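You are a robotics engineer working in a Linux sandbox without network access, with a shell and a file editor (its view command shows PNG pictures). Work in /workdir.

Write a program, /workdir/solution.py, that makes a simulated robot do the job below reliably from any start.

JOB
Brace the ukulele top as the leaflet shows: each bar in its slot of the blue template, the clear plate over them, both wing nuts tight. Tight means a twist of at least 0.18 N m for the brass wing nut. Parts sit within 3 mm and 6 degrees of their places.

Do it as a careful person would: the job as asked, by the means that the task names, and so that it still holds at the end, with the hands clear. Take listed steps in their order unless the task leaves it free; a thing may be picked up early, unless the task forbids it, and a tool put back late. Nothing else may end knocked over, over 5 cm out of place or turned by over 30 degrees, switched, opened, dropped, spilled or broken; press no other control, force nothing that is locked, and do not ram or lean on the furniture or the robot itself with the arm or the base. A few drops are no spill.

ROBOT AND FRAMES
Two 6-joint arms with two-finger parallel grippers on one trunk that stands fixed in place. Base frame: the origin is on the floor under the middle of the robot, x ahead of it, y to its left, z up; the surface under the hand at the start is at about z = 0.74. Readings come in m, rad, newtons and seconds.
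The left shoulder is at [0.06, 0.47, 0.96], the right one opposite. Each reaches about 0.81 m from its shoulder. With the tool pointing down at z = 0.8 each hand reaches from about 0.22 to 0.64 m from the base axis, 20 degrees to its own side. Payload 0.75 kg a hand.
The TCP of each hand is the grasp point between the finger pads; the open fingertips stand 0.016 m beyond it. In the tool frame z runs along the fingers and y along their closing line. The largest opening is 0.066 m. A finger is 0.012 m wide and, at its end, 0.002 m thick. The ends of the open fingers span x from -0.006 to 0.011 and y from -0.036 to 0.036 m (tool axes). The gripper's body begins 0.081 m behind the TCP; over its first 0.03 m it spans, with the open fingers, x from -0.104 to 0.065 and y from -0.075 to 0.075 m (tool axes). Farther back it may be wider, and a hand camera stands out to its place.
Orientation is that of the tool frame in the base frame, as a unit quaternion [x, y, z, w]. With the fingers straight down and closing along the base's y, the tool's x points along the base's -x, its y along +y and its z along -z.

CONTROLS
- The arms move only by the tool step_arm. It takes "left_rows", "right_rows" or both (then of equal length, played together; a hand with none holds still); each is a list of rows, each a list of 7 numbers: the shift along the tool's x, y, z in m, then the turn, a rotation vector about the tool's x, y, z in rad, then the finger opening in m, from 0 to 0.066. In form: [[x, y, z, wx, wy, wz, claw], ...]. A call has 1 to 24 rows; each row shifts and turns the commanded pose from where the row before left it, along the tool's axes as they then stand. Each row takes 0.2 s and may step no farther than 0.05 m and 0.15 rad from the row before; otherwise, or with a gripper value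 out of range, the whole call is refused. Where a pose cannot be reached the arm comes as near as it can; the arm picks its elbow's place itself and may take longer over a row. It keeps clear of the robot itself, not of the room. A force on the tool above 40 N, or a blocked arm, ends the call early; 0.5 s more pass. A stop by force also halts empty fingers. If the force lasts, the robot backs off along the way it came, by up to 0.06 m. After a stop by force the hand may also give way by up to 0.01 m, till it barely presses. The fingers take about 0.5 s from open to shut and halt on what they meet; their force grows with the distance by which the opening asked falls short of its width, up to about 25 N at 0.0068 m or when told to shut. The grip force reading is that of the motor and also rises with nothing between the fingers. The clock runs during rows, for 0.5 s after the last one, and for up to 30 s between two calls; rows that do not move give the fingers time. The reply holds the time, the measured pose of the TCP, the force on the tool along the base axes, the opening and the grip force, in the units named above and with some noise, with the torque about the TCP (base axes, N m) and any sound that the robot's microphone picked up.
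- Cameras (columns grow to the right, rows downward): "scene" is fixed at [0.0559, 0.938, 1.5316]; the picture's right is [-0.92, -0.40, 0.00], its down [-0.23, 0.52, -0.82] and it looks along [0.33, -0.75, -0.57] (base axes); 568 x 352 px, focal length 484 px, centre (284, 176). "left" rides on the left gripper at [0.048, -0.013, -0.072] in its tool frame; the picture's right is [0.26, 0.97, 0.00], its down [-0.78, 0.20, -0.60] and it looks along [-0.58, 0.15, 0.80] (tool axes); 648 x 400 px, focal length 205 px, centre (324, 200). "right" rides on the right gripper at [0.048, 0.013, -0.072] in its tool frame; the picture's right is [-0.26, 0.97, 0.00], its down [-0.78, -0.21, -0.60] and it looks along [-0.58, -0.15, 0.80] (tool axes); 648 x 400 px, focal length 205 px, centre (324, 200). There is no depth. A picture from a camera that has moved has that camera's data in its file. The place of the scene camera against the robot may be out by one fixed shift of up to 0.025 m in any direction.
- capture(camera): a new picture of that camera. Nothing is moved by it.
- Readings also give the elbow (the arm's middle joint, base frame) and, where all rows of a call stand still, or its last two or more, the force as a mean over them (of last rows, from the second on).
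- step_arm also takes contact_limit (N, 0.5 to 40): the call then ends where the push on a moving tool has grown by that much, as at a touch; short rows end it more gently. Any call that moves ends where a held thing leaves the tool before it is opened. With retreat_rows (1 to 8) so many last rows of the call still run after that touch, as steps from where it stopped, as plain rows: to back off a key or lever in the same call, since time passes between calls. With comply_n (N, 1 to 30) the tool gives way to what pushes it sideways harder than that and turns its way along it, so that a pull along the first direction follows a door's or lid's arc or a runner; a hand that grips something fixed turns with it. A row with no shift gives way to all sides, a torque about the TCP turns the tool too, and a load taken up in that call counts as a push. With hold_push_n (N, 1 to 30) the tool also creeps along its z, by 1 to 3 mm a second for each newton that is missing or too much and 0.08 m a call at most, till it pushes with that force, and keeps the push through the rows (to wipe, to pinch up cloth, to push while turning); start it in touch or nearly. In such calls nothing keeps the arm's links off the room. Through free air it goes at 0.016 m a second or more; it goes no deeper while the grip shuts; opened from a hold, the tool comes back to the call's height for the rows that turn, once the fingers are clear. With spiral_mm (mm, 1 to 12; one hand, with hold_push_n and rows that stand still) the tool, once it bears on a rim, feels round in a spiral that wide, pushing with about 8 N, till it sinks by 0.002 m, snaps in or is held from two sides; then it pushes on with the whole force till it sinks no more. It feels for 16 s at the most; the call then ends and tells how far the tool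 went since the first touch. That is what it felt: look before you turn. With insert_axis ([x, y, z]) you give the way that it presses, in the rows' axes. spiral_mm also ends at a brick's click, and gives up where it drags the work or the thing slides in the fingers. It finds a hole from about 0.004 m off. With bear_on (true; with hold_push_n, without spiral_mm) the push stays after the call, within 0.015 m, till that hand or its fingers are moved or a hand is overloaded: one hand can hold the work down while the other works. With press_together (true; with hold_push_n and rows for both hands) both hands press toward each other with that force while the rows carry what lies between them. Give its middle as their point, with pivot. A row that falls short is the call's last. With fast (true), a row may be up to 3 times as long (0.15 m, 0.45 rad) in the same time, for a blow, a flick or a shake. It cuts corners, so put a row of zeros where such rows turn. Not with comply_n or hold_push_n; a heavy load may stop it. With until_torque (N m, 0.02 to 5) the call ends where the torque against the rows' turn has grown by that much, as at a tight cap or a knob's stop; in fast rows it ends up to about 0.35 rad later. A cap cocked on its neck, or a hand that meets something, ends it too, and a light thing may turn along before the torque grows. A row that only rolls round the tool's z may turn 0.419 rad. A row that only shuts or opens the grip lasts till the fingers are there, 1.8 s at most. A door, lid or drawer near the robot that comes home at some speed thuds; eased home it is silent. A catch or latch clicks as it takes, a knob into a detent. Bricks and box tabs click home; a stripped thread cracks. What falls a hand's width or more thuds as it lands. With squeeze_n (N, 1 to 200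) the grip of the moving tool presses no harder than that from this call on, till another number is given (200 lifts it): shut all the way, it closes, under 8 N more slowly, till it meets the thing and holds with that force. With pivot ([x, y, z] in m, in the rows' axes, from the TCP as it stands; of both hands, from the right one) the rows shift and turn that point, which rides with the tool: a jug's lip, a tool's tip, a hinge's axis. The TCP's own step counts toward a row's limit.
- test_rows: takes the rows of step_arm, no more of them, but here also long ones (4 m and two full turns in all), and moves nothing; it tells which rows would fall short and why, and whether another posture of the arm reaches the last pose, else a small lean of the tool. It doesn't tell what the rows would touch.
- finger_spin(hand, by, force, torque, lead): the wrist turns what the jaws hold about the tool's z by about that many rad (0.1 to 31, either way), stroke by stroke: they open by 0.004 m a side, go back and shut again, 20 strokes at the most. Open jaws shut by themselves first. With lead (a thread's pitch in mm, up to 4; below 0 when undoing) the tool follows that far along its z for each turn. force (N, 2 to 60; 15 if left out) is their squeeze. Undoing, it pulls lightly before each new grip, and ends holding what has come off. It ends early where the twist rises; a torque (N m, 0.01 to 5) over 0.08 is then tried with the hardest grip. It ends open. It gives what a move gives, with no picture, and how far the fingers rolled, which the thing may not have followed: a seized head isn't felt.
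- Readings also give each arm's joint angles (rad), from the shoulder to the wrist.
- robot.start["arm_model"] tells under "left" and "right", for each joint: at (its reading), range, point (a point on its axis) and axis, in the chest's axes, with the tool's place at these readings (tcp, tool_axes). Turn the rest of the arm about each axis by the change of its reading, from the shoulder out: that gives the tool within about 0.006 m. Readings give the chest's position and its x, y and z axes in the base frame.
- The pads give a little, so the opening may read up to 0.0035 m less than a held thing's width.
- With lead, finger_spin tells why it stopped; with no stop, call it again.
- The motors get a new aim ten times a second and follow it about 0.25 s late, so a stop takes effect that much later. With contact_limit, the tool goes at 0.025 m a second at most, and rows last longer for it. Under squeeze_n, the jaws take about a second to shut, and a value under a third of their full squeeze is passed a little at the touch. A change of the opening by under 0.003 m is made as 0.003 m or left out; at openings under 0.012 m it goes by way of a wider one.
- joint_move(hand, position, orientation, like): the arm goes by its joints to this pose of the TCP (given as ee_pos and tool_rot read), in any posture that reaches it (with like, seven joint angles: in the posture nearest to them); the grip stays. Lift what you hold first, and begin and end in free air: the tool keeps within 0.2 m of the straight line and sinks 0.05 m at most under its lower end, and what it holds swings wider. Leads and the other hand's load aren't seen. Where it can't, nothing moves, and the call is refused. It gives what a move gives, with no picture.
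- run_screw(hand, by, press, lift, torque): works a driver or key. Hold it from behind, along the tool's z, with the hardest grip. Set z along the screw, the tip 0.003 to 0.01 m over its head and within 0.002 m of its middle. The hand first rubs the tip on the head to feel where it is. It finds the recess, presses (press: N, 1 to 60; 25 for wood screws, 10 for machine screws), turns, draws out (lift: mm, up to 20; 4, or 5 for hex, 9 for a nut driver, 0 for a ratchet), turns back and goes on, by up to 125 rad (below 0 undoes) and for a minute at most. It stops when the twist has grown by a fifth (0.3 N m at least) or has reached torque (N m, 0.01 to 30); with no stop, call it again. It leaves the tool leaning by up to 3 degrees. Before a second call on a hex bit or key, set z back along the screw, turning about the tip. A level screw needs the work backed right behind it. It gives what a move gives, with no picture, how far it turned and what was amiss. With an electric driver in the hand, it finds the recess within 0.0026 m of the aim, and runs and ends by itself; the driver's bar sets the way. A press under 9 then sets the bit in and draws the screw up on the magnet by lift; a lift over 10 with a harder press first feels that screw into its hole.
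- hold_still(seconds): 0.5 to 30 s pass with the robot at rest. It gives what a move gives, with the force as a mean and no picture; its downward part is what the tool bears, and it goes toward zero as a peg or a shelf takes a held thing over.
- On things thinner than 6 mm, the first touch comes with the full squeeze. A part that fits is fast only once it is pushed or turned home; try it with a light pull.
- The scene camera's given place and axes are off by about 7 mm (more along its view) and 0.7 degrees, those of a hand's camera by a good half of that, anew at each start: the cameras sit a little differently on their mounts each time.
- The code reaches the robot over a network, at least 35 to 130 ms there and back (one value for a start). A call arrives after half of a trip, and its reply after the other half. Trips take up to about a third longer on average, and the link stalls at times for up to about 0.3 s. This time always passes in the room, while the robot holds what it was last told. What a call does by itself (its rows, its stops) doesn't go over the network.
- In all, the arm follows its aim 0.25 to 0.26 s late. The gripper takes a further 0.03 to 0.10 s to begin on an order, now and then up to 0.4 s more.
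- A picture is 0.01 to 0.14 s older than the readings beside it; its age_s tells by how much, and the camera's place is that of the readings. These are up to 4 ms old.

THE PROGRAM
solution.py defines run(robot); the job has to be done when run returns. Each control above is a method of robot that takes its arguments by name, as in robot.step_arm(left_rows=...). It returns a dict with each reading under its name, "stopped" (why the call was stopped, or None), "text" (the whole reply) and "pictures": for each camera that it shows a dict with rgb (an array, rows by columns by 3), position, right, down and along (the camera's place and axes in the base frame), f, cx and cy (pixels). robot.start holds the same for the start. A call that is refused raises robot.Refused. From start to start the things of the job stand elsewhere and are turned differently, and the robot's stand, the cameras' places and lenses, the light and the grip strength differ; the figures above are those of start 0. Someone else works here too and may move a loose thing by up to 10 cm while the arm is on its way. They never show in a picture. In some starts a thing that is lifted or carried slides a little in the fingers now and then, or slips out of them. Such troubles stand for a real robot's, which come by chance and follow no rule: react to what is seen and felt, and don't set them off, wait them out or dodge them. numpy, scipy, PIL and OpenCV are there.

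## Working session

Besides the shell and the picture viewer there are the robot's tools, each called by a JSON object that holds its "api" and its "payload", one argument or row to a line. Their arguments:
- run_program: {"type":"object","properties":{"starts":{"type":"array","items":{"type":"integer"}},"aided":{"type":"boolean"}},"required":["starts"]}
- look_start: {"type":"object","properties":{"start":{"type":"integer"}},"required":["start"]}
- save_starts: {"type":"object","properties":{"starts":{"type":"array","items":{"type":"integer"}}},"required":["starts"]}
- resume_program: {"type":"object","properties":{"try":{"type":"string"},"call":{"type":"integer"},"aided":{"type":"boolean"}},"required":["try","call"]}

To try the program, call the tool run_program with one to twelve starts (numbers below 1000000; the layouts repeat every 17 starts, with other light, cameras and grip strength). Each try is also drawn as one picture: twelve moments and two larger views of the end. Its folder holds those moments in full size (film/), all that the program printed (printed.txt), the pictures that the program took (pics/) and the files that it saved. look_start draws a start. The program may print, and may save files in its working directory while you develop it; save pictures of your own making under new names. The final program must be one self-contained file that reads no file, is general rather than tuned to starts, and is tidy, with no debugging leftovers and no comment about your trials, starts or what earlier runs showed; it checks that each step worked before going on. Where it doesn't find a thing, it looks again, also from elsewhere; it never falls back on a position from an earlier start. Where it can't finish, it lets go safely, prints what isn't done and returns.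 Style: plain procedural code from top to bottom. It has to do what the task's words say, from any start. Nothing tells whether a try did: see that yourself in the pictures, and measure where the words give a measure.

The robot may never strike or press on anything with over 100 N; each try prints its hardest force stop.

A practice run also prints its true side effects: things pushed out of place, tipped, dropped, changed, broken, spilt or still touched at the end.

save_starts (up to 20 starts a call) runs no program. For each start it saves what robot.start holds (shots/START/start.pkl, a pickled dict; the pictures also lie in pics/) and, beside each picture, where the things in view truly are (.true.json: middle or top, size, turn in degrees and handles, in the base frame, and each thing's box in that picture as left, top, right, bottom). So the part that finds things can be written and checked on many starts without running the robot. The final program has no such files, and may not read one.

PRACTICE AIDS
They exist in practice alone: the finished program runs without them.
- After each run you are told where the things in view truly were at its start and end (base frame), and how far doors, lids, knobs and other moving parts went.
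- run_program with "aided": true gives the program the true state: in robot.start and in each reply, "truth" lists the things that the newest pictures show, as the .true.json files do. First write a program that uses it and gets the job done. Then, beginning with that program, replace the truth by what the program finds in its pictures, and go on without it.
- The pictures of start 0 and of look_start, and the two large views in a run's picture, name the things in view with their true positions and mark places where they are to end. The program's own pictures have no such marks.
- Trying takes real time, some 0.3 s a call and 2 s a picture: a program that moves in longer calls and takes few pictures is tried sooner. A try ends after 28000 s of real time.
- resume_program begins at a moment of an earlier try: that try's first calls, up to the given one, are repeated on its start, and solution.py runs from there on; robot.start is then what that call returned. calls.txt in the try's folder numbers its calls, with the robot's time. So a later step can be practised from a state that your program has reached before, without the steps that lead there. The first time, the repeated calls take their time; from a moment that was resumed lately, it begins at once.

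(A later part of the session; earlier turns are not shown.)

```bash
cd /workdir && cat src/00_head.py src/10_arm.py src/12_parts.py src/15_room.py
```

```text
"""Brace the ukulele top: seven bars into their slots, the clear plate, two wing nuts.

Lengths are in metres. "World" is the jig's own frame: origin on the table under the
jig's middle, y along the instrument toward its lower bout, z up.
"""
import cv2
import numpy as np
from scipy import ndimage
from scipy.interpolate import CubicSpline
from scipy.optimize import least_squares
from scipy.spatial.transform import Rotation

MM = 0.001
DEG = np.pi / 180
UP = np.array([0.0, 0.0, 1.0])
DOWN = np.diag([-1.0, 1.0, -1.0])          # tool axes with the fingers straight down
HANDS = ("left", "right")
SIDE = {"left": 1, "right": -1}
OTHER = {"left": "right", "right": "left"}
WIDE = 0.066                               # largest finger opening

JOB = {}                                   # the robot and what is known of the work
ARM = {}                                   # state and calibration of each arm


def turn(vector):
    return cv2.Rodrigues(np.asarray(vector, float))[0]


def turn_of(matrix):
    return Rotation.from_matrix(matrix).as_rotvec()


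def about_x(angle):
    c, s = np.cos(angle), np.sin(angle)
    return np.array([[1, 0, 0], [0, c, -s], [0, s, c]])


def about_y(angle):
    c, s = np.cos(angle), np.sin(angle)
    return np.array([[c, 0, s], [0, 1, 0], [-s, 0, c]])


def about_z(angle):
    c, s = np.cos(angle), np.sin(angle)
    return np.array([[c, -s, 0], [s, c, 0], [0, 0, 1]])


def norm(vectors):
    return np.linalg.norm(vectors, axis=-1)


def unit(vectors):
    return vectors / (norm(vectors)[..., None] + 1e-12)


def compose(a, b):
    """Pose b, given in frame a, expressed in a's parent. A pose is (position, axes)."""
    return a[0] + a[1] @ b[0], a[1] @ b[1]


def invert(pose):
    return -pose[1].T @ pose[0], pose[1].T


def carry(pose, points):
    return pose[0] + points @ pose[1].T


def shifted(pose, shift):
    return pose[0] + shift, pose[1]


def nudged(pose, step):
    """A pose shifted by step[:3] and turned about its own origin by step[3:]."""
    return pose[0] + step[:3], turn(step[3:]) @ pose[1]


def difference(a, b):
    """The step that nudges pose b onto pose a."""
    return np.r_[a[0] - b[0], turn_of(a[1] @ b[1].T)]


# ---------------------------------------------------------------- the arms

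UPPER_ARM, FOREARM, WRIST_TO_TCP = 0.3059, 0.3000, 0.1997
ELBOW_CRANK = 0.1974
WRIST_AXES = np.array([[0.0, 0, 1], [0, 1, 0], [-1, 0, 0]])
# Joints: waist, upper arm's rise, elbow's bend, forearm roll, wrist pitch, wrist roll.
JOINT_LOW = np.array([-2.9, 0.19, 0.25, -2.0, 0.22, -2.95])
JOINT_HIGH = np.array([2.9, 2.2, 2.5, 2.0, 2.12, 2.95])
DEAD_BAND = np.array([1.3, 11.0, 6.5, 2.5, 3.3, 3.0]) * 1e-3     # half widths, from friction
DROOP = np.array([0.0, 19.0, -5.0, 0.0, -1.0, 0.0]) * 1e-3
RUN_UP = 6e-3                               # least travel of a joint in a careful approach
SPARE = 0.03                                # how far past the limits a joint may be aimed

# Calibration: joint offsets, give under gravity, camera mount, pose of the jig.
OFFSET, GIVE, MOUNT, STAND = slice(0, 6), slice(6, 8), slice(8, 14), slice(14, 20)
PRIOR = np.r_[1e-4, [0.8 * DEG] * 2, [2.5 * DEG] * 3, 0.006, 0.006, [4 * MM] * 3, [0.3 * DEG] * 3,
              0.03, 0.03, 0.006, 0.4 * DEG, 0.4 * DEG, 5 * DEG]


def shoulder(hand):
    return np.array([0.06, 0.47 * SIDE[hand], 0.96])


def forward(hand, q):
    """Tool pose in the base frame for these joint angles."""
    upper = about_z(q[0]) @ about_y(-q[1])
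    fore = upper @ about_y(q[2])
    axes = fore @ about_x(q[3]) @ about_y(q[4]) @ about_x(q[5]) @ WRIST_AXES
    return shoulder(hand) + upper[:, 0] * UPPER_ARM + fore[:, 0] * FOREARM + axes[:, 2] * WRIST_TO_TCP, axes


def inverse(hand, pose):
    """Joint angles for a tool pose in the base frame; a straight arm where it is too far."""
    d = pose[0] - WRIST_TO_TCP * pose[1][:, 2] - shoulder(hand)
    waist = np.arctan2(d[1], d[0])
    bend = np.arccos(np.clip((d @ d - UPPER_ARM ** 2 - FOREARM ** 2) / (2 * UPPER_ARM * FOREARM), -1, 1))
    rise = np.arctan2(d[2], np.hypot(d[0], d[1])) + np.arctan2(FOREARM * np.sin(bend), UPPER_ARM + FOREARM * np.cos(bend))
    rest = (about_z(waist) @ about_y(bend - rise)).T @ pose[1]
    pitch = np.arccos(np.clip(rest[0, 2], -1, 1))
    roll = np.arctan2(rest[1, 2], -rest[2, 2])
    rest = (about_x(roll) @ about_y(pitch)).T @ rest
    return np.array([waist, rise, bend, roll, pitch, np.arctan2(rest[2, 1], rest[1, 1])])


def joint_errors(q, fit):
    """True joint angles less the ones that are read."""
    errors = fit[OFFSET].copy()
    errors[1] += fit[GIVE][0] * (np.cos(q[1]) - 0.8)
    errors[2] += fit[GIVE][1] * (np.cos(q[2] - q[1]) - 0.9)
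    return errors


def jig_in_base(fit):
    return nudged(JOB["jig"], fit[STAND])


def tool_at(hand, q, fit=None):
    """True tool pose in the world for these joint readings."""
    fit = ARM[hand]["fit"] if fit is None else fit
    return compose(invert(jig_in_base(fit)), forward(hand, q + joint_errors(q, fit)))


def joints_for(hand, pose):
    """The joint readings at which the tool truly has this pose in the world."""
    fit = ARM[hand]["fit"]
    q = inverse(hand, compose(jig_in_base(fit), pose))
    return q - joint_errors(q, fit)


def tool(hand):
    return tool_at(hand, ARM[hand]["q"])


def within_limits(q):
    return bool(np.all(q > JOINT_LOW) and np.all(q < JOINT_HIGH))


def reachable(hand, pose):
    return within_limits(joints_for(hand, pose))


def position_jacobian(hand, q):
    here = forward(hand, q)[0]
    return np.array([forward(hand, q + step)[0] - here for step in np.eye(6) * 1e-6]).T / 1e-6


def note(reply):
    """Take in a reply's readings; the finely read position sharpens the joint angles."""
    for hand in HANDS:
        a, mirror = reply[hand + "_joint angles"], -SIDE[hand]
        q = np.array([mirror * a[0], np.pi / 2 - ELBOW_CRANK - a[1], a[3] - ELBOW_CRANK, mirror * a[4], a[5], mirror * a[6]])
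        jac = position_jacobian(hand, q)
        q += np.linalg.solve(jac.T @ jac + 0.04 * np.eye(6), jac.T @ (reply[hand + "_ee_pos"] - forward(hand, q)[0]))
        ARM[hand].update(q=q, gap=reply[hand + "_finger_gap"], force=np.array(reply[hand + "_ft_force"]),
                         torque=np.array(reply[hand + "_torque"]))
    return reply


def take_over(hand):
    """Start from where the arm stands, after the robot has set the commanded pose itself."""
    arm = ARM[hand]
    arm.update(command=forward(hand, arm["q"]), goal=arm["q"].copy(), way=np.zeros(6), trim=DROOP.copy())


def play(hand, aims, opening=None, rest=0, **options):
    """Command a series of joint angles, one row or more for each. True if it ran to its end."""
    arm = ARM[hand]
    arm["opening"] = float(np.clip(arm["opening"] if opening is None else opening, 0, WIDE))
    rows = []
    for aim in list(aims) + list(aims[-1:]) * rest:
        (start, axes), end = arm["command"], forward(hand, np.clip(aim, JOINT_LOW - SPARE, JOINT_HIGH + SPARE))
        shift, spin = end[0] - start, turn_of(axes.T @ end[1])
        rolls = norm(spin[:2]) + norm(shift) < 1e-7
        count = int(max(norm(shift) / 0.049, norm(spin) / (0.41 if rolls else 0.149))) + 1
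        for _ in range(count):
            row = np.r_[axes.T @ shift, spin] / count
            rows.append([*map(float, row * (abs(row) > 1e-8)), arm["opening"]])
            axes = axes @ turn(spin / count)
        arm["command"] = end
    for first in range(0, len(rows), 24):
        reply = note(JOB["robot"].step_arm(**{hand + "_rows": rows[first:first + 24]}, **options))
        if reply["stopped"] or "out of reach" in reply["text"]:
            take_over(hand)
            return False
    return True


def follow(hand, path, opening=None, rest=0, **options):
    """Lead the joints along a path, aiming past it by the friction that holds each back."""
    arm = ARM[hand]
    aims = []
    for q in path:
        arm["way"] = np.where(abs(q - arm["goal"]) > 0.3e-3, np.sign(q - arm["goal"]), arm["way"])
        arm["goal"] = q
        aims.append(q + arm["way"] * DEAD_BAND + arm["trim"])
    return play(hand, aims, opening, rest, **options)


def line(hand, start, end, pace):
    """Joint path along the straight line between two poses, in steps of at most pace."""
    step = difference(end, start)
    count = int(max(norm(step[:3]) / pace, norm(step[3:]) / (4 * pace))) + 1
    return [joints_for(hand, nudged(start, step * (i + 1) / count)) for i in range(count)]


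def aim_of(hand):
    return tool_at(hand, ARM[hand]["goal"])


def glide(hand, pose, pace=0.012, opening=None, rest=0):
    return follow(hand, line(hand, aim_of(hand), pose, pace), opening, rest)


def set_fingers(hand, opening, rest=1, **options):
    arm = ARM[hand]
    return play(hand, [inverse(hand, arm["command"])], opening, rest, **options)


def approach(hand, pose, back):
    """Come to a pose from a little way back, so that friction holds each joint on a known side.
    The miss trims the aim of later moves; it is returned."""
    arm = ARM[hand]
    goal = joints_for(hand, pose)
    run_up = joints_for(hand, shifted(pose, back)) - goal
    start = np.where(abs(run_up) > RUN_UP, run_up, np.where(run_up > 1.5e-3, RUN_UP, -RUN_UP))
    run_up *= start * run_up > 0
    if follow(hand, [goal + start] * 2 + [goal + 0.6 * run_up + 0.4 * (start - run_up)]
              + [goal + share * run_up for share in (0.33, 0.17, 0.07, 0)]):
        arm["trim"] = np.clip(arm["trim"] + 0.75 * (goal - arm["q"]), -0.03, 0.03)
    return difference(pose, tool(hand))


def settle(hand, pose, back=0.015 * UP, tolerance=1 * MM, tries=4):
    """Approach a pose in free air until the miss across the way in is within tolerance."""
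    for _ in range(tries):
        miss = approach(hand, pose, back)
        along = miss[:3] @ unit(back)
        if max(norm(miss[:3] - along * unit(back)), abs(along) / 2, 0.06 * norm(miss[3:])) < tolerance:
            return True
    return False


# ---------------------------------------------------------------- shapes

def block(xs, ys, zs):
    """Corners of a box whose extents are given in mm."""
    return np.array([[x, y, z] for z in zs for y in ys for x in xs]) * MM


def frustum(near, far):
    """Corners of the solid between two rectangles, each (xs, ys, z) in mm."""
    return np.vstack([block(xs, ys, [z]) for xs, ys, z in (near, far)])


def prism(profile, width):
    return np.array([[x, y, z] for x, z in profile for y in (-width / 2, width / 2)]) * MM


def cylinder(radius, zs):
    a = np.arange(0, 360, 15) * DEG
    return np.vstack([np.c_[radius * np.cos(a), radius * np.sin(a), z + 0 * a] for z in zs]) * MM


def rounded_block(half, radius):
    """Corners of a box of these half sizes in mm whose edges are rounded."""
    bulge = radius * unit(np.array([[1, 0, 0], [0, 1, 0], [0, 0, 1], [1, 1, 0], [1, 0, 1], [0, 1, 1], [1, 1, 1]]))
    return (block(*[(-1, 1)] * 3)[:, None] * (np.array(half) - radius + bulge)).reshape(-1, 3)


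def bar_shape(length, width):
    half = [(length / 2, -6.5), (length / 2, 0.5), (length / 2 - 12, 6.5)]
    return [prism(half + [(-x, z) for x, z in half], width)]


# Each part has its origin in its middle, x along its length and z up.
NUT_WING = np.array([(5.4, -7.8), (11.2, -6.1), (17, 2.5), (15, 8.5), (10, 7.1), (4.7, -0.3)])
SHAPES = {"long cross bar": bar_shape(108, 9), "short cross bar": bar_shape(84, 9),
          "long brace": bar_shape(88, 7), "short brace": bar_shape(42, 7),
          "wing nut": [cylinder(7.5, (-8.5, 0.5)), prism(NUT_WING, 3.2), prism(NUT_WING * [-1, 1], 3.2)],
          "plate": [rounded_block((85, 10, 9), 2.7)]}              # seen by its wooden handle
PLATE_SHEET = block((-160, 160), (-42, 42), (-17, -9))
HALF = {kind: np.vstack(parts).max(0) for kind, parts in SHAPES.items()}

# A finger, with y counted outward from its pad, and the rest of the gripper, in the tool frame.
TIP = np.array([3.4, 0, 16]) * MM
FINGER_END = frustum(((-1.55, 8.3), (0, 1.6), 16), ((-14.2, 15.6), (3.4, 17.3), -20))
FINGER_ROOT = [frustum(((-14.2, 15.6), (3.4, 17.3), -20), ((-22, 30), (6, 23), -49)),
               frustum(((-22, 30), (6, 23), -49), ((-26, 27), (7, 25), -66))]
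FINGER = [frustum(((-1.6, 8.3), (0, 1.8), 16), ((-21, 23), (5.5, 26), -40)),
          frustum(((-21, 23), (5.5, 26), -40), ((-24, 31), (6, 26), -52)),
          frustum(((-24, 31), (6, 26), -52), ((-26, 24), (7, 27), -68))]
GRIPPER = [block((-26, 30), (-64, 64), (-81, -102)), block((-104, -45), (-28, 28), (-91, -135)),
           block((34, 65), (-25, 25), (-72, -95)), block((-32, 32), (-32, 32), (-102, -230))]


def both_fingers(parts, gap):
    return [(part + [0, gap / 2, 0]) * [1, side, 1] for side in (-1, 1) for part in parts]


def fill(corners, spacing):
    """A grid of points throughout a solid of eight corners."""
    solid = corners.reshape(2, 2, 2, 3)
    for axis in range(3):
        near, far = solid.take([0], axis), solid.take([1], axis)
        count = int(norm(far - near).max() / spacing) + 2
        solid = np.concatenate([near + (far - near) * share for share in np.linspace(0, 1, count)], axis)
    return solid.reshape(-1, 3)


FINGER_POINTS = np.vstack([fill(part, 11 * MM) for part in FINGER])
GRIPPER_POINTS = np.vstack([fill(part, 17 * MM) for part in GRIPPER])


# ---------------------------------------------------------------- room to move

BOARD_TOP, BASE_TOP, TEMPLATE_TOP, STUD_TOP = 7 * MM, 27 * MM, 34 * MM, 67 * MM
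STUD_Y = 0.146
HERE = (np.zeros(3), np.eye(3))


def solid(corners, pose=HERE, round_=False):
    """An obstacle: the box, or upright cylinder, that holds these points of a posed body."""
    low, high = corners.min(0), corners.max(0)
    return carry(pose, (low + high) / 2), pose[1], (high - low) / 2, round_


def supports():
    """The flat tops that a part may lie on: bench, board, the jig's base, its template, the plate."""
    found = [solid(block((-137, 900), (-900, 900), (-200, 0))), solid(block((-110, 230), (-240, 300), (-50, 7)))]
    found += [solid(block(*extent), JOB["place"]) for extent in (
        ((-100, 100), (-162, 162), (0, 27)), ((-65, 65), (-125, 124), (0, 34)), ((-87, 87), (12, 100), (0, 34)))]
    return found + [solid(PLATE_SHEET, thing["pose"]) for thing in JOB["things"] if thing["kind"] == "plate" and not thing["hand"]]


def ground(points):
    """The height of what lies under these points."""
    height = np.zeros(points.shape[:-1])
    for middle, axes, half, _ in supports():
        inside = np.all(abs((points - middle) * [1, 1, 0] @ axes)[..., :2] < half[:2], -1)
        height = np.maximum(height, inside * (middle[2] + half[2]))
    return height


def obstacles(hand, skip=None):
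    """The supports, the studs, what stands around the board, the parts that lie about, the other hand."""
    found = supports() + [solid(cylinder(3, (0, 67)) + [0, y, 0], JOB["place"], True) for y in (-STUD_Y, STUD_Y)]
    found += [solid(block((0, 100), (-178, 248), (0, 290)), (np.array([0.236, 0, 0]), about_y(20 * DEG))),
              solid(block((-100, 170), (-490, -280), (0, 31))), solid(block((170, 300), (-450, -300), (0, 50))),
              solid(block((-400, 600), (470, 900), (0, 115)))]
    for position, sections in JOB["bottles"]:
        found += [solid(cylinder(radius, (0, top)) + position, HERE, True) for radius, top in sections]
    for thing in JOB["things"]:
        if thing["hand"] != hand:
            found += [solid(np.vstack(SHAPES[thing["kind"]]), pose_of(thing))] * (thing is not skip)
    other = tool(OTHER[hand])
    return found + [solid(part, other) for part in both_fingers(FINGER, ARM[OTHER[hand]]["gap"]) + GRIPPER]


def pose_of(thing):
    return compose(tool(thing["hand"]), invert(thing["grip"])) if thing["hand"] else thing["pose"]


def distances(points, solids):
    """Distance from each point to the nearest obstacle, below zero inside it."""
    nearest = np.full(len(points), 0.05)
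    low, high = points.min(0), points.max(0)
    for middle, axes, half, round_ in solids:
        reach = abs(axes) @ half + 0.05
        if np.all(middle - reach < high) and np.all(middle + reach > low):
            out = abs((points - middle) @ axes)
            out = np.c_[norm(out[:, :2]), out[:, 2]] - half[1:] if round_ else out - half
            nearest = np.minimum(nearest, norm(np.maximum(out, 0)) + np.minimum(out.max(1), 0))
    return nearest


def hand_points(opening, thing=None, grip=None):
    """Points of a gripper and of what it holds, in the tool frame, with the margin that each needs."""
    points = np.vstack(both_fingers([FINGER_POINTS], opening) + [GRIPPER_POINTS])
    margins = 1 * MM + 0.06 * np.minimum(TIP[2] - points[:, 2], 0.1)
    if thing is None:
        return points, margins
    size = HALF[thing["kind"]] / MM
    load = fill(PLATE_SHEET if thing["kind"] == "plate" else block(*np.c_[-size, size]), 14 * MM)
    return np.vstack([points, carry(invert(grip), load)]), np.r_[margins, np.zeros(len(load))]


def clearance(pose, cloud, solids):
    return float((distances(carry(pose, cloud[0]), solids) - cloud[1]).min())


def load_of(hand):
    return next((thing for thing in JOB["things"] if thing["hand"] == hand), None)


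def cloud_of(hand, opening=None):
    thing = load_of(hand)
    gap = ARM[hand]["gap"] if opening is None else max(opening, ARM[hand]["gap"])
    return hand_points(gap, thing, thing and thing["grip"])


def joint_path(corners, speed):
    path, limits = [], speed * np.array([0.075, 0.075, 0.1, 0.12, 0.12, 0.13])
    for a, b in zip(corners, corners[1:]):
        count = int(np.ceil((abs(b - a) / limits).max() - 1e-6))
        path += [a + (b - a) * (i + 1) / count for i in range(count)]
    return path or [corners[-1]]


def travel(hand, pose, opening=None, speed=1.0):
    """Take the hand to a pose by the lowest way that keeps clear of everything."""
    start, goal = ARM[hand]["goal"], joints_for(hand, pose)
    ends, cloud, solids = (aim_of(hand), pose), cloud_of(hand, opening), obstacles(hand)
    room = [clearance(end, cloud, solids) for end in ends]
    base = carry(invert(JOB["jig"]), shoulder(hand))
    best = (-1.0, None)
    for height, retreat in [(0, 0), (0.09, 0), (0.13, 0), (0.17, 0), (0.15, 0.05), (0.2, 0.1), (0.26, 0.12)]:
        vias = [shifted(end, max(height - end[0][2], 0) * UP + retreat * unit((base - end[0]) * [1, 1, 0])) for end in ends]
        corners = [start] + [np.clip(joints_for(hand, via), JOINT_LOW, JOINT_HIGH) for via in vias] + [goal]
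        spare = 0.0
        for q in joint_path(corners, 0.5):
            at = tool_at(hand, q)
            need = min([0.018] + [r - 2 * MM + 0.15 * norm(difference(at, end) * [1, 1, 1, 0.1, 0.1, 0.1]) for r, end in zip(room, ends)])
            spare = min(spare, clearance(at, cloud, solids) - need)
        if spare > best[0]:
            best = spare, corners
        if spare == 0:
            break
    return follow(hand, joint_path(best[1], speed), opening, rest=1)


def park(hand):
    """Take the hand out of the other's way."""
    pose = compose(invert(JOB["jig"]), (np.array([0.27, 0.44 * SIDE[hand], 1.0]), DOWN))
    if norm(tool(hand)[0] - pose[0]) > 0.04:
        travel(hand, pose)
```

```bash
cd /workdir && cat src/20_sight.py src/25_shape.py src/27_find.py
```

```text
# ---------------------------------------------------------------- the jig, and seeing it

BASE_SIZE = (0.200, 0.324)
# Slots: kind of bar, middle x and y in mm, direction in degrees, length and width in mm.
SLOTS = [("long cross bar", 0, -92.2, 0, 109.4, 10.2), ("short cross bar", 0, -18.2, 0, 85.4, 10.2),
         ("long brace", 0, 43.3, 90, 89.0, 8.2), ("long brace", 30.9, 42.3, 80, 89.0, 8.2),
         ("long brace", -30.9, 42.3, 100, 89.0, 8.2),
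         ("short brace", 27.0, 105.7, -20, 43.3, 8.2), ("short brace", -27.0, 105.7, 20, 43.3, 8.2)]
SOUND_HOLE = (-55.2, 24.8)                  # y and radius in mm
# Distance of the template's outline from the middle in mm, every 7.5 degrees from -y round to +y.
OUTLINE = [125.4, 125.5, 125.6, 123.5, 116.4, 104.4, 87.9, 72.2, 62.8, 58.3, 57.2, 58.2, 61.5,
           67.2, 75.9, 86.9, 99.1, 109.8, 117.8, 122.3, 124.6, 125.2, 124.8, 124.0, 123.6]


def rectangle_edges(x, y, heading, length, width, spacing):
    """Points along a rectangle, with their outward normals."""
    points, normals = [], []
    for quarter, (half, across) in enumerate([(length / 2, width / 2), (width / 2, length / 2)] * 2):
        axes = about_z(heading + quarter * np.pi / 2)
        span = max(across - 3 * MM, 0.2 * across)
        for t in np.linspace(-span, span, max(2, int(2 * span / spacing) + 1)):
            points.append(np.array([x, y, 0]) + axes @ [half, t, 0])
            normals.append(axes[:, 0])
    return np.array(points), np.array(normals)


def jig_edges():
    """Edge points, normals (out of the blue, or of the base) and owner: a slot's number,
    -1 for the template's other edges, -2 for the base."""
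    parts = []
    for number, (_, x, y, heading, length, width) in enumerate(SLOTS):
        points, normals = rectangle_edges(x * MM, y * MM, heading * DEG, length * MM, width * MM, 6 * MM)
        parts.append((points + TEMPLATE_TOP * UP, -normals, number))
    a = np.arange(0, 360, 12) * DEG
    ray = np.c_[np.cos(a), np.sin(a), 0 * a]
    parts.append((ray * SOUND_HOLE[1] * MM + [0, SOUND_HOLE[0] * MM, TEMPLATE_TOP], -ray, -1))
    radius = CubicSpline(np.linspace(-90, 90, len(OUTLINE)) * DEG, np.array(OUTLINE) * MM, bc_type="clamped")
    a = np.arange(-88.75, 90, 2.5) * DEG
    ray = np.c_[np.cos(a), np.sin(a), 0 * a]
    normals = unit(ray * radius(a)[:, None] - np.cross(UP, ray) * radius(a, 1)[:, None])
    for mirror in ([1, 1, 1], [-1, 1, 1]):
        parts.append((ray * radius(a)[:, None] * mirror + TEMPLATE_TOP * UP, normals * mirror, -1))
    points, normals = rectangle_edges(0, 0, 0, *BASE_SIZE, 8 * MM)
    parts.append((points + BASE_TOP * UP, normals, -2))
    return (np.vstack([p for p, _, _ in parts]), np.vstack([n for _, n, _ in parts]),
            np.concatenate([[owner] * len(p) for p, _, owner in parts]))


JIG_POINTS, JIG_NORMALS, JIG_OWNER = jig_edges()


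def project(view, points, camera=None):
    position, axes = camera or view["camera"]
    local = (points - position) @ axes
    return local[..., :2] / np.maximum(local[..., 2:], 1e-4) * view["f"] + view["centre"]


def rays(view, pixels):
    local = np.concatenate([(pixels - view["centre"]) / view["f"], np.ones(pixels.shape[:-1] + (1,))], -1)
    return local @ view["camera"][1].T


def sample(image, pixels, method=cv2.INTER_LINEAR):
    """The image's values at these pixel positions; zero outside it."""
    flat = np.clip(pixels, -9, 3000).astype(np.float32).reshape(-1, 2)
    padded = np.vstack([flat, np.zeros((-len(flat) % 512 or 512, 2), np.float32)]).reshape(-1, 512, 2)
    values = cv2.remap(image, padded, None, method)
    return values.reshape((-1,) + image.shape[2:])[:len(flat)].reshape(pixels.shape[:-1] + image.shape[2:])


def level_grid(xs, ys, z):
    return np.stack([*np.meshgrid(xs, ys, indexing="ij"), np.full((len(xs), len(ys)), z)], -1)


def picture_normals(view, points, tangents, outward):
    """Where edge points show in the picture, and the edges' outward normals there."""
    pixels = project(view, points)
    along = unit(project(view, points + 1e-4 * tangents) - pixels)
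    normals = np.c_[along[:, 1], -along[:, 0]]
    sign = np.sign(((project(view, points + 1e-4 * outward) - pixels) * normals).sum(1))
    return pixels, normals * sign[:, None]


def peak(values, index):
    """Sub-sample position of each row's peak at the given index."""
    rows, index = np.arange(len(values)), np.clip(index, 1, values.shape[1] - 2)
    before, at, after = values[rows, index - 1], values[rows, index], values[rows, index + 1]
    return index + np.clip(0.5 * (before - after) / np.minimum(before - 2 * at + after, -1e-9), -0.5, 0.5)


def tint_gate(rise):
    """How well an edge suits a body, by how much the tint rises on leaving the body."""
    return np.clip(0.4 + rise / 0.25, 0.2, 1)


def find_edges(view, pixels, normals, tint, span):
    """Look along each normal for a sharp edge across which the tint (weights on log colour) rises.
    Returns the edges' pixels and their merit, from 0 to 1."""
    steps = np.arange(-span - 3, span + 3.6, 1 / 3)
    spots = pixels[:, None] + normals[:, None] * steps[:, None]
    colours = np.maximum(sample(view["rgb"], spots, cv2.INTER_CUBIC), 0)
    slope = 3 * norm(ndimage.gaussian_filter1d(colours, 2, axis=1, order=1))
    shade = ndimage.uniform_filter1d((np.log(colours + 12) * tint[:, None]).sum(2), 5, axis=1)
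    merit = slope / (slope + 0.06 * ndimage.uniform_filter1d(norm(colours), 15, axis=1) + 2.5)
    merit *= tint_gate(np.roll(shade, -9, 1) - np.roll(shade, 6, 1)) * (abs(steps) <= span)
    merit *= (slope >= np.roll(slope, 1, 1)) * (slope > np.roll(slope, -1, 1)) * (sample(view["clear"], spots) > 0.99)
    best = np.argmax(merit * np.exp(-0.35 * (steps / span) ** 2), 1)
    return pixels + normals * (steps[0] + peak(slope, best) / 3)[:, None], merit[np.arange(len(pixels)), best]


def robust_step(jacobian, misses, scale, stiffness, pull, trust=1.0):
    """The step that best removes the misses, with little heed to outliers. A prior of the given
    stiffness draws it toward pull. Returns it with its information matrix."""
    step = np.zeros(jacobian.shape[1])
    for _ in range(5):
        weighted = jacobian * (trust / (scale ** 2 + (misses + jacobian @ step) ** 2))[:, None]
        information = weighted.T @ jacobian
        step = np.linalg.solve(information + stiffness, stiffness @ pull - weighted.T @ misses)
    return step, information


def edge_jacobian(view, points, normals, pivot):
    """How far edge points move along their picture normals when nudged about a pivot."""
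    position, axes = view["camera"]
    local = (points - position) @ axes
    slope = np.c_[normals, -(normals * local[:, :2]).sum(1) / local[:, 2]] * view["f"] / local[:, 2:] @ axes.T
    return np.c_[slope, np.cross(points - pivot, slope)]


def track_jig(view, spans, spread):
    """Refine the view's camera pose on the jig's edges. Returns how many of them agree, what
    share of those in sight that is, and the information matrix."""
    start = view["camera"]
    stiffness = np.diag(1 / np.repeat(spread, 3) ** 2)
    for span in spans:
        position, axes = view["camera"]
        use = ((JIG_POINTS - position) @ axes[:, 2] > 0.02) & ~np.isin(JIG_OWNER, JOB["filled"])
        use &= (JIG_OWNER != -2) | (((position - JIG_POINTS) * JIG_NORMALS).sum(1) < 0)
        use &= sample(view["clear"], project(view, JIG_POINTS)) > 0.99
        if use.sum() < 30:
            view["camera"] = start
            return 0, 0.0, np.zeros((6, 6))
        points, outward = JIG_POINTS[use], JIG_NORMALS[use]
        pixels, normals = picture_normals(view, points, np.cross(UP, outward), outward)
        tint = np.where((JIG_OWNER[use] == -2)[:, None], [-0.9, 0.9, 0], [0.4, 0, -0.4])
        found, strength = find_edges(view, pixels, normals, tint, span)
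        seen = strength > 0.3
        misses = ((pixels - found) * normals).sum(1)[seen]
        jacobian = -edge_jacobian(view, points[seen], normals[seen], position)
        step, information = robust_step(jacobian, misses, max(0.35, span / 5), stiffness, difference(start, view["camera"]))
        view["camera"] = nudged(view["camera"], step)
    agree = int((abs(misses + jacobian @ step) < 0.7).sum())
    return agree, agree / use.sum(), information


def search_jig(view, reach):
    """Find the template within reach of the world's origin, for a roughly known camera pose."""
    cell = 2 * MM
    axis = np.arange(-reach - 0.16, reach + 0.16, cell)
    pixels = project(view, level_grid(axis, axis, TEMPLATE_TOP))
    colours = sample(view["rgb"], pixels)
    warmth = np.log((colours[..., 0] + 12) / (colours[..., 2] + 12))
    valid = (sample(view["clear"], pixels) > 0.99) & (colours.max(2) > 30)
    slopes = [ndimage.gaussian_filter(warmth, 1.2, order=order) for order in ((1, 0), (0, 1))]
    gain = ndimage.binary_erosion(valid, iterations=2) / (np.hypot(*slopes) + 0.03)
    slopes = np.dstack([slope * gain for slope in slopes]).astype(np.float32)
    guesses = []
    for heading in np.arange(-30, 31, 4) * DEG:
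        for scale in (0.95, 1.0, 1.05):
            blue, axes = JIG_OWNER > -2, about_z(heading)
            cells = np.round(scale * JIG_POINTS[blue] @ axes.T / cell).astype(int) + 80
            pattern = np.zeros((161, 161, 2), np.float32)
            pattern[cells[:, 0], cells[:, 1]] = (JIG_NORMALS[blue] @ axes.T)[:, :2]
            match = cv2.matchTemplate(slopes, pattern, cv2.TM_CCORR)
            i, j = np.unravel_index(match.argmax(), match.shape)
            guesses.append((match[i, j], heading, scale, np.array([axis[i + 80], axis[j + 80], TEMPLATE_TOP])))
    start, results = view["camera"], []
    for _, heading, scale, middle in sorted(guesses, key=lambda guess: -guess[0])[:4]:
        back = about_z(-heading)
        view["camera"] = back @ (start[0] - middle) / scale + TEMPLATE_TOP * UP, back @ start[1]
        results.append((*track_jig(view, (8, 6, 6, 4, 4, 3, 2, 2), (0.03, 0.1)), view["camera"]))
    *best, view["camera"] = max(results, key=lambda result: result[0])
    return best


def camera_mount(hand, fit=None):
    return nudged(ARM[hand]["mount"], (ARM[hand]["fit"] if fit is None else fit)[MOUNT])


def camera_at(hand, q, fit=None):
    return compose(tool_at(hand, q, fit), camera_mount(hand, fit))


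def calibrate(hand):
    """Fit the arm's errors to all its sightings of the jig and of its own fingertips."""
    arm = ARM[hand]

    def misses(scaled):
        fit = scaled * PRIOR
        parts = [weight @ difference(camera_at(hand, q, fit), seen) for q, seen, weight in arm["sightings"]]
        parts += [weight @ difference(camera_mount(hand, fit), seen) for seen, weight in arm["tips"]]
        return np.concatenate([scaled] + parts)

    arm["fit"] = least_squares(misses, arm["fit"] / PRIOR, loss="soft_l1", f_scale=2, max_nfev=8, xtol=1e-3).x * PRIOR


def make_view(hand, picture):
    """A hand camera's picture, with the camera's pose as the arm's readings give it."""
    arm = ARM[hand]
    view = {"hand": hand, "rgb": np.asarray(picture["rgb"], np.float32), "f": picture["f"], "q": arm["q"],
            "centre": np.array([picture["cx"], picture["cy"]]) - 0.5, "gap": arm["gap"],
            "camera": camera_at(hand, arm["q"]), "fixed": False}
    other = both_fingers(FINGER, ARM[OTHER[hand]]["gap"]) + GRIPPER
    view["clear"] = clear_of_fingers(view) * (1 - mask_of(view, other, tool(OTHER[hand]), 3))
    return view


def look(hand):
    return make_view(hand, JOB["robot"].capture(camera=hand)["pictures"][hand])


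def fix_on_jig(view, reach):
    """The camera's pose in the jig's frame and its information matrix, or None. The jig is
    searched for within reach if its edges are not where they were."""
    trial = {**view, "camera": compose(invert(JOB["place"]), view["camera"])}
    start = trial["camera"]
    agree, share, information = track_jig(trial, (6, 4, 3, 2, 2), (1.5 * MM, 0.25 * DEG))
    if (agree < 50 or share < 0.5) and reach:
        trial["camera"] = start
        agree, share, information = search_jig(trial, reach)
    return (trial["camera"], information) if agree >= 50 and share > 0.35 else None


def sight_jig(view, reach=0.03):
    """Where the jig stands as this hand sees it; None if it doesn't show. The jig lies loose
    on the board, so its known place follows."""
    fix = fix_on_jig(view, reach)
    if fix is None:
        return None
    jig = compose(view["camera"], invert(fix[0]))
    place = jig[0] * [1, 1, 0], about_z(np.arctan2(jig[1][1, 0], jig[1][0, 0]))
    moved = compose(place, invert(JOB["place"]))
    for thing in JOB["things"]:
        if thing["done"]:
            thing["pose"] = compose(moved, thing["pose"])
    JOB["place"], ARM[view["hand"]]["jig"] = place, jig
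    return jig


def outline(view, parts, pose, spacing):
    """Points along the silhouette of a body of convex parts, about spacing pixels apart.
    Returns them with their pixels and their outward normals in the picture."""
    hulls = []
    for part in parts:
        corners = carry(pose, part)
        pixels = project(view, corners)
        order = cv2.convexHull(pixels.astype(np.float32), returnPoints=False)[:, 0]
        sides = np.roll(pixels[order], -1, 0) - pixels[order]
        hulls.append((corners[order], pixels[order], norm(sides), unit(sides[:, ::-1] * [1, -1])))
    found = []
    for number, (corners, _, lengths, normals) in enumerate(hulls):
        ends = np.cumsum(np.minimum(lengths, 400))
        steps = np.arange(spacing / 2, ends[-1], spacing)
        side = np.searchsorted(ends, steps)
        back = (ends[side] - steps) / np.minimum(lengths[side], 400)
        points = np.roll(corners, -1, 0)[side] * (1 - back[:, None]) + corners[side] * back[:, None]
        pixels, free = project(view, points), np.ones(len(side), bool)
        for other, (_, starts, _, walls) in enumerate(hulls):
            if other != number:
                free &= (pixels @ walls.T - (starts * walls).sum(1)).max(1) > 0.5
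        found.append(np.c_[points, pixels, normals[side]][free])
    found = np.vstack(found)
    return found[:, :3], found[:, 3:5], found[:, 5:]


def outline_weights(parts, pose, points):
    """Weights that make each end of a body count as much as its middle."""
    along = (points - pose[0]) @ pose[1][:, 0]
    group = np.digitize(along, np.array([-1, 1]) * abs(max(part[:, 0].max() for part in parts) - 13 * MM))
    return 1 / (np.bincount(group)[group] + 2.0)


def fit_body(views, parts, pose, tint, spans, spread, slack=0.6 * MM, spacing=2.5):
    """Fit a body's silhouette to the edges in some views. spread is how far its pose may be out,
    as a matrix or along each axis; slack how far each camera may be.
    Returns the pose, the share of the outline in sight that agrees, and the information matrix."""
    start, count = pose, len(views)
    stiffness = np.eye(6 + 2 * count)
    stiffness[:6, :6] = np.linalg.inv(spread) if np.ndim(spread) == 2 else np.diag(1 / np.square(spread))
    stiffness[6:, 6:] /= (slack * views[0]["f"] / norm(pose[0] - views[0]["camera"][0]) + 1e-3) ** 2
    shifts = np.zeros(2 * count)
    for span in spans:
        found = [np.zeros((0, 11 + 2 * count))]
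        for number, view in enumerate(views):
            points, pixels, normals = outline(view, parts, pose, spacing)
            pixels = pixels + shifts[2 * number:2 * number + 2]
            use = sample(view["clear"], pixels) > 0.99
            if use.any():
                points, pixels, normals = points[use], pixels[use], normals[use]
                edges, merit = find_edges(view, pixels, normals, np.tile(tint, (len(pixels), 1)), span)
                jacobian = np.c_[edge_jacobian(view, points, normals, pose[0]), np.zeros((len(points), 2 * count))]
                jacobian[:, 6 + 2 * number:8 + 2 * number] = normals
                found.append(np.c_[points, merit, ((pixels - edges) * normals).sum(1), jacobian])
        found = np.vstack(found)
        points, merit, misses, rows = found[:, :3], found[:, 3], found[:, 4], found[:, 5:]
        if (merit > 0.15).sum() < 8:
            return start, 0.0, np.zeros((6, 6))
        trust = np.clip((merit - 0.1) / 0.35, 0, 1)
        step, information = robust_step(rows, misses, max(0.4, span / 5), stiffness, np.r_[difference(start, pose), -shifts], trust)
        weights = outline_weights(parts, pose, points)
        pose, shifts = nudged(pose, step[:6]), shifts + step[6:]
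    return pose, (trust * np.exp(-((misses + rows @ step) / 0.9) ** 2)) @ weights / weights.sum(), information[:6, :6]


def edge_maps(view, tint):
    """The picture's edges, as vectors at twice their angle, and its tint."""
    if "edges" not in view:
        smooth = cv2.GaussianBlur(view["rgb"], (0, 0), 1.0)
        down, right = np.gradient(smooth, axis=(0, 1))
        double = np.dstack([(right ** 2 - down ** 2).sum(2), 2 * (right * down).sum(2)])
        slope = np.sqrt(norm(double))
        view["edges"] = double / (slope * (slope + 0.06 * norm(smooth) + 2.5) + 1e-6)[..., None]
        view["logs"] = np.log(smooth + 12)
    return view["edges"], view["logs"] @ np.float32(tint)


def search_body(views, parts, poses, tint, shifts):
    """Try each pose at each shift. Returns (score, pose) for each pose's best shift, best first."""
    maps, results = [edge_maps(view, tint) for view in views], []
    for pose in poses:
        total, seen = 0.0, 1e-9
        for view, (edges, shade) in zip(views, maps):
            points, _, normals = outline(view, parts, pose, 3.5)
            pixels = project(view, points + shifts[:, None])
            clear, weights = sample(view["clear"], pixels), outline_weights(parts, pose, points)
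            double = np.c_[normals[:, 0] ** 2 - normals[:, 1] ** 2, 2 * normals.prod(1)]
            gate = tint_gate(sample(shade, pixels + 3 * normals) - sample(shade, pixels - 2 * normals))
            total = total + ((sample(edges, pixels) * double).sum(2) * gate * clear) @ weights
            seen = seen + (0.8 * clear + 0.2) @ weights
        best = np.argmax(total / seen)
        results.append(((total / seen)[best], shifted(pose, shifts[best])))
    return sorted(results, key=lambda result: -result[0])


def level_shifts(reach, step):
    axis = np.arange(-reach, reach + step / 2, step)
    return level_grid(axis, axis, 0.0).reshape(-1, 3)


def mask_of(view, parts, pose, margin):
    """1 where these convex parts cover the picture, or come within margin pixels of it."""
    mask = np.zeros(view["rgb"].shape[:2], np.uint8)
    for part in parts:
        corners = carry(pose, part)
        if ((corners - view["camera"][0]) @ view["camera"][1][:, 2]).min() > 0:
            pixels = np.clip(project(view, corners), -20000, 20000)
            cv2.fillConvexPoly(mask, cv2.convexHull(np.round(pixels).astype(np.int32)), 1)
    return cv2.dilate(mask, cv2.getStructuringElement(cv2.MORPH_ELLIPSE, (2 * margin + 1,) * 2)).astype(np.float32)


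def clear_of_fingers(view):
    own = {**view, "camera": camera_mount(view["hand"])}
    clear = 1 - mask_of(own, both_fingers([FINGER_END] + FINGER_ROOT, view["gap"]), HERE, 2)
    clear[:3] = clear[-3:] = clear[:, :3] = clear[:, -3:] = 0
    return clear


def find_fingertips(hand, views):
    """Tell from the fingertips' outline where the camera truly sits on the gripper."""
    arm = ARM[hand]
    mount, ends = arm["mount"], both_fingers([FINGER_END], views[0]["gap"])
    view = {**views[0], "rgb": np.max([view["rgb"] for view in views], 0), "camera": mount}
    points, _, normals = outline(view, ends, HERE, 2)
    points, normals = points[points[:, 2] > -0.01], normals[points[:, 2] > -0.01]
    light = np.log(view["rgb"].sum(2) + 40)
    slopes = np.dstack([ndimage.gaussian_filter(light, 1.5, order=order) for order in ((0, 1), (1, 0))])
    slopes /= norm(slopes)[..., None] + 0.06
    axis = np.arange(-13.5, 14, 1.5) * MM
    shifts = np.stack(np.meshgrid(axis, axis, axis), -1).reshape(-1, 3)
    shift = shifts[(sample(slopes, project(view, points + shifts[:, None])) * normals).sum((1, 2)).argmax()]
    view["clear"] = mask_of(view, [points], (shift, np.eye(3)), 6)
    pose, share, information = fit_body([view], [end - mount[0] for end in ends], (mount[0] + shift, np.eye(3)),
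                                           [0.33] * 3, (4, 3, 2, 2), PRIOR[MOUNT], slack=0, spacing=2)
    if share > 0.4:
        seen = compose((mount[0], np.eye(3)), compose(invert(pose), mount))
        spread = 4 * np.linalg.inv(information + np.diag(1 / (9 * PRIOR[MOUNT] ** 2))) + np.diag([0.2 * MM] * 3 + [0] * 3) ** 2
        arm["tips"] = [(seen, np.linalg.cholesky(np.linalg.inv(spread)).T)]
    return share


# ---------------------------------------------------------------- finding the parts

CELL = 1.5 * MM
BARS = ("long cross bar", "short cross bar", "long brace", "short brace")
BENCH = ((-0.16, 0.30), (-0.30, 0.38))      # where parts may lie


def tint_of(kind):
    return (-0.7, -0.3, 1) if kind == "wing nut" else (-1.5, 1, 0.5)


def standout(views, tint, grid):
    """How much warmer than its surroundings each point of a grid looks, in all views at once."""
    total, least, weight = np.zeros(grid.shape[:2]), np.ones(grid.shape[:2]), np.full(grid.shape[:2], 1e-3)
    for view in views:
        pixels, ray = project(view, grid), view["camera"][0] - grid
        length = norm(ray)
        valid = (sample(view["clear"], pixels) > 0.99) & (ray[..., 2] > 0.45 * length) & (length < 0.36)
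        if valid.any():
            shade = sample(edge_maps(view, tint)[1], pixels)
            shade = np.clip(np.where(valid, shade, np.median(shade[valid])) * 100 + 160, 0, 255).astype(np.uint8)
            warmer = np.clip((cv2.medianBlur(shade, 23) - shade.astype(float) - 2) / 12, 0, 1)
            share = valid * (0.2 * ray[..., 2] / length ** 2) ** 2
            total, weight, least = total + share * warmer, weight + share, np.where(valid, np.minimum(least, warmer), least)
    image = total / weight * (0.6 + 0.4 * np.sqrt(least))
    rims = np.maximum(np.percentile(image, 45, axis=0)[None], np.percentile(image, 55, axis=1)[:, None])
    return ndimage.grey_closing(np.maximum(image - 1.2 * rims, 0), 4).astype(np.float32)


def patches(image, grid, length, width):
    """Oblong patches of about this size that stand out in an image: (strength, spot, heading)."""
    axis = np.arange(-45, 46) * CELL
    offsets, responses = level_grid(axis, axis, 0.0), []
    headings = np.arange(0, 180, 6 if length > 0.06 else 12) * DEG
    for heading in headings:
        along, across, _ = np.moveaxis(offsets @ about_z(heading), -1, 0)
        zones = [(abs(along) < length / 2) & (abs(across) < width / 2),
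                 (abs(along) < length / 2) & (abs(abs(across) - width / 2 - 7 * MM) < 3 * MM),
                 (abs(abs(along) - length / 2 - 8 * MM) < 5 * MM) & (abs(across) < width / 2)]
        kernel = sum(weight * zone / zone.sum() for weight, zone in zip((1, -0.7, -0.7), zones))
        responses.append(cv2.filter2D(image, -1, kernel.astype(np.float32), borderType=cv2.BORDER_CONSTANT))
    best = np.max(responses, 0)
    peaks = np.argwhere((best == ndimage.maximum_filter(best, 13)) & (best > 0.12))
    return [(best[i, j], grid[i, j], headings[np.argmax([r[i, j] for r in responses])]) for i, j in peaks]


def resting(kind, spot, heading, roll=0.0):
    """The pose of a part that lies at this spot, propped up by any step under it."""
    along = np.linspace(-1, 1, 12) * HALF[kind][0]
    floor = ground(spot + along[:, None] * about_z(heading)[:, 0])
    slopes = (floor[6:, None] - floor[:6]) / (along[6:, None] - along[:6])
    heights = floor[:6] - slopes * along[:6]
    best = np.argmax(heights)
    depth = -(np.vstack(SHAPES[kind]) @ about_x(roll)[2]).min()
    return (np.r_[spot[:2], heights.flat[best] + depth],
            about_z(heading) @ about_y(-np.arctan(slopes.flat[best])) @ about_x(roll))


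def best_views(views, point, count):
    """The nearest views of a point, from directions that differ."""
    views = [view for view in views if sample(view["clear"], project(view, point + level_shifts(0.01, 0.01))).mean() > 0.7]
    rays, chosen = [view["camera"][0] - point for view in views], []
    while len(chosen) < min(count, len(views)):
        costs = [norm(ray) * (1 + sum(max(0.0, 0.5 - norm(unit(ray) - unit(rays[j]))) for j in chosen)) for ray in rays]
        chosen.append(min(set(range(len(views))) - set(chosen), key=costs.__getitem__))
    return [views[i] for i in chosen]


def loose_spread(kind, pose):
    """How far a first guess of a part's pose may be out."""
    angles = np.array([12, 12, 12] if kind == "wing nut" else [12, 5, 5]) * DEG
    spread = np.eye(6) * (4 * MM) ** 2
    spread[3:, 3:] = pose[1] * angles ** 2 @ pose[1].T
    return spread


def examine(views, kind, guesses, reach=6 * MM, fits=3):
    """The pose near one of the guesses at which a part best fits the views, and its share."""
    shifts = (level_shifts(reach, 1.5 * MM)[:, None] + np.outer([-3 * MM, 0, 3 * MM], UP)).reshape(-1, 3)
    starts = search_body(views, SHAPES[kind], guesses, tint_of(kind), shifts)[:fits]
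    results = [fit_body(views, SHAPES[kind], pose, tint_of(kind), (4, 3, 2, 2), loose_spread(kind, pose)) for _, pose in starts]
    return max(results, key=lambda result: result[1])[:2]
```

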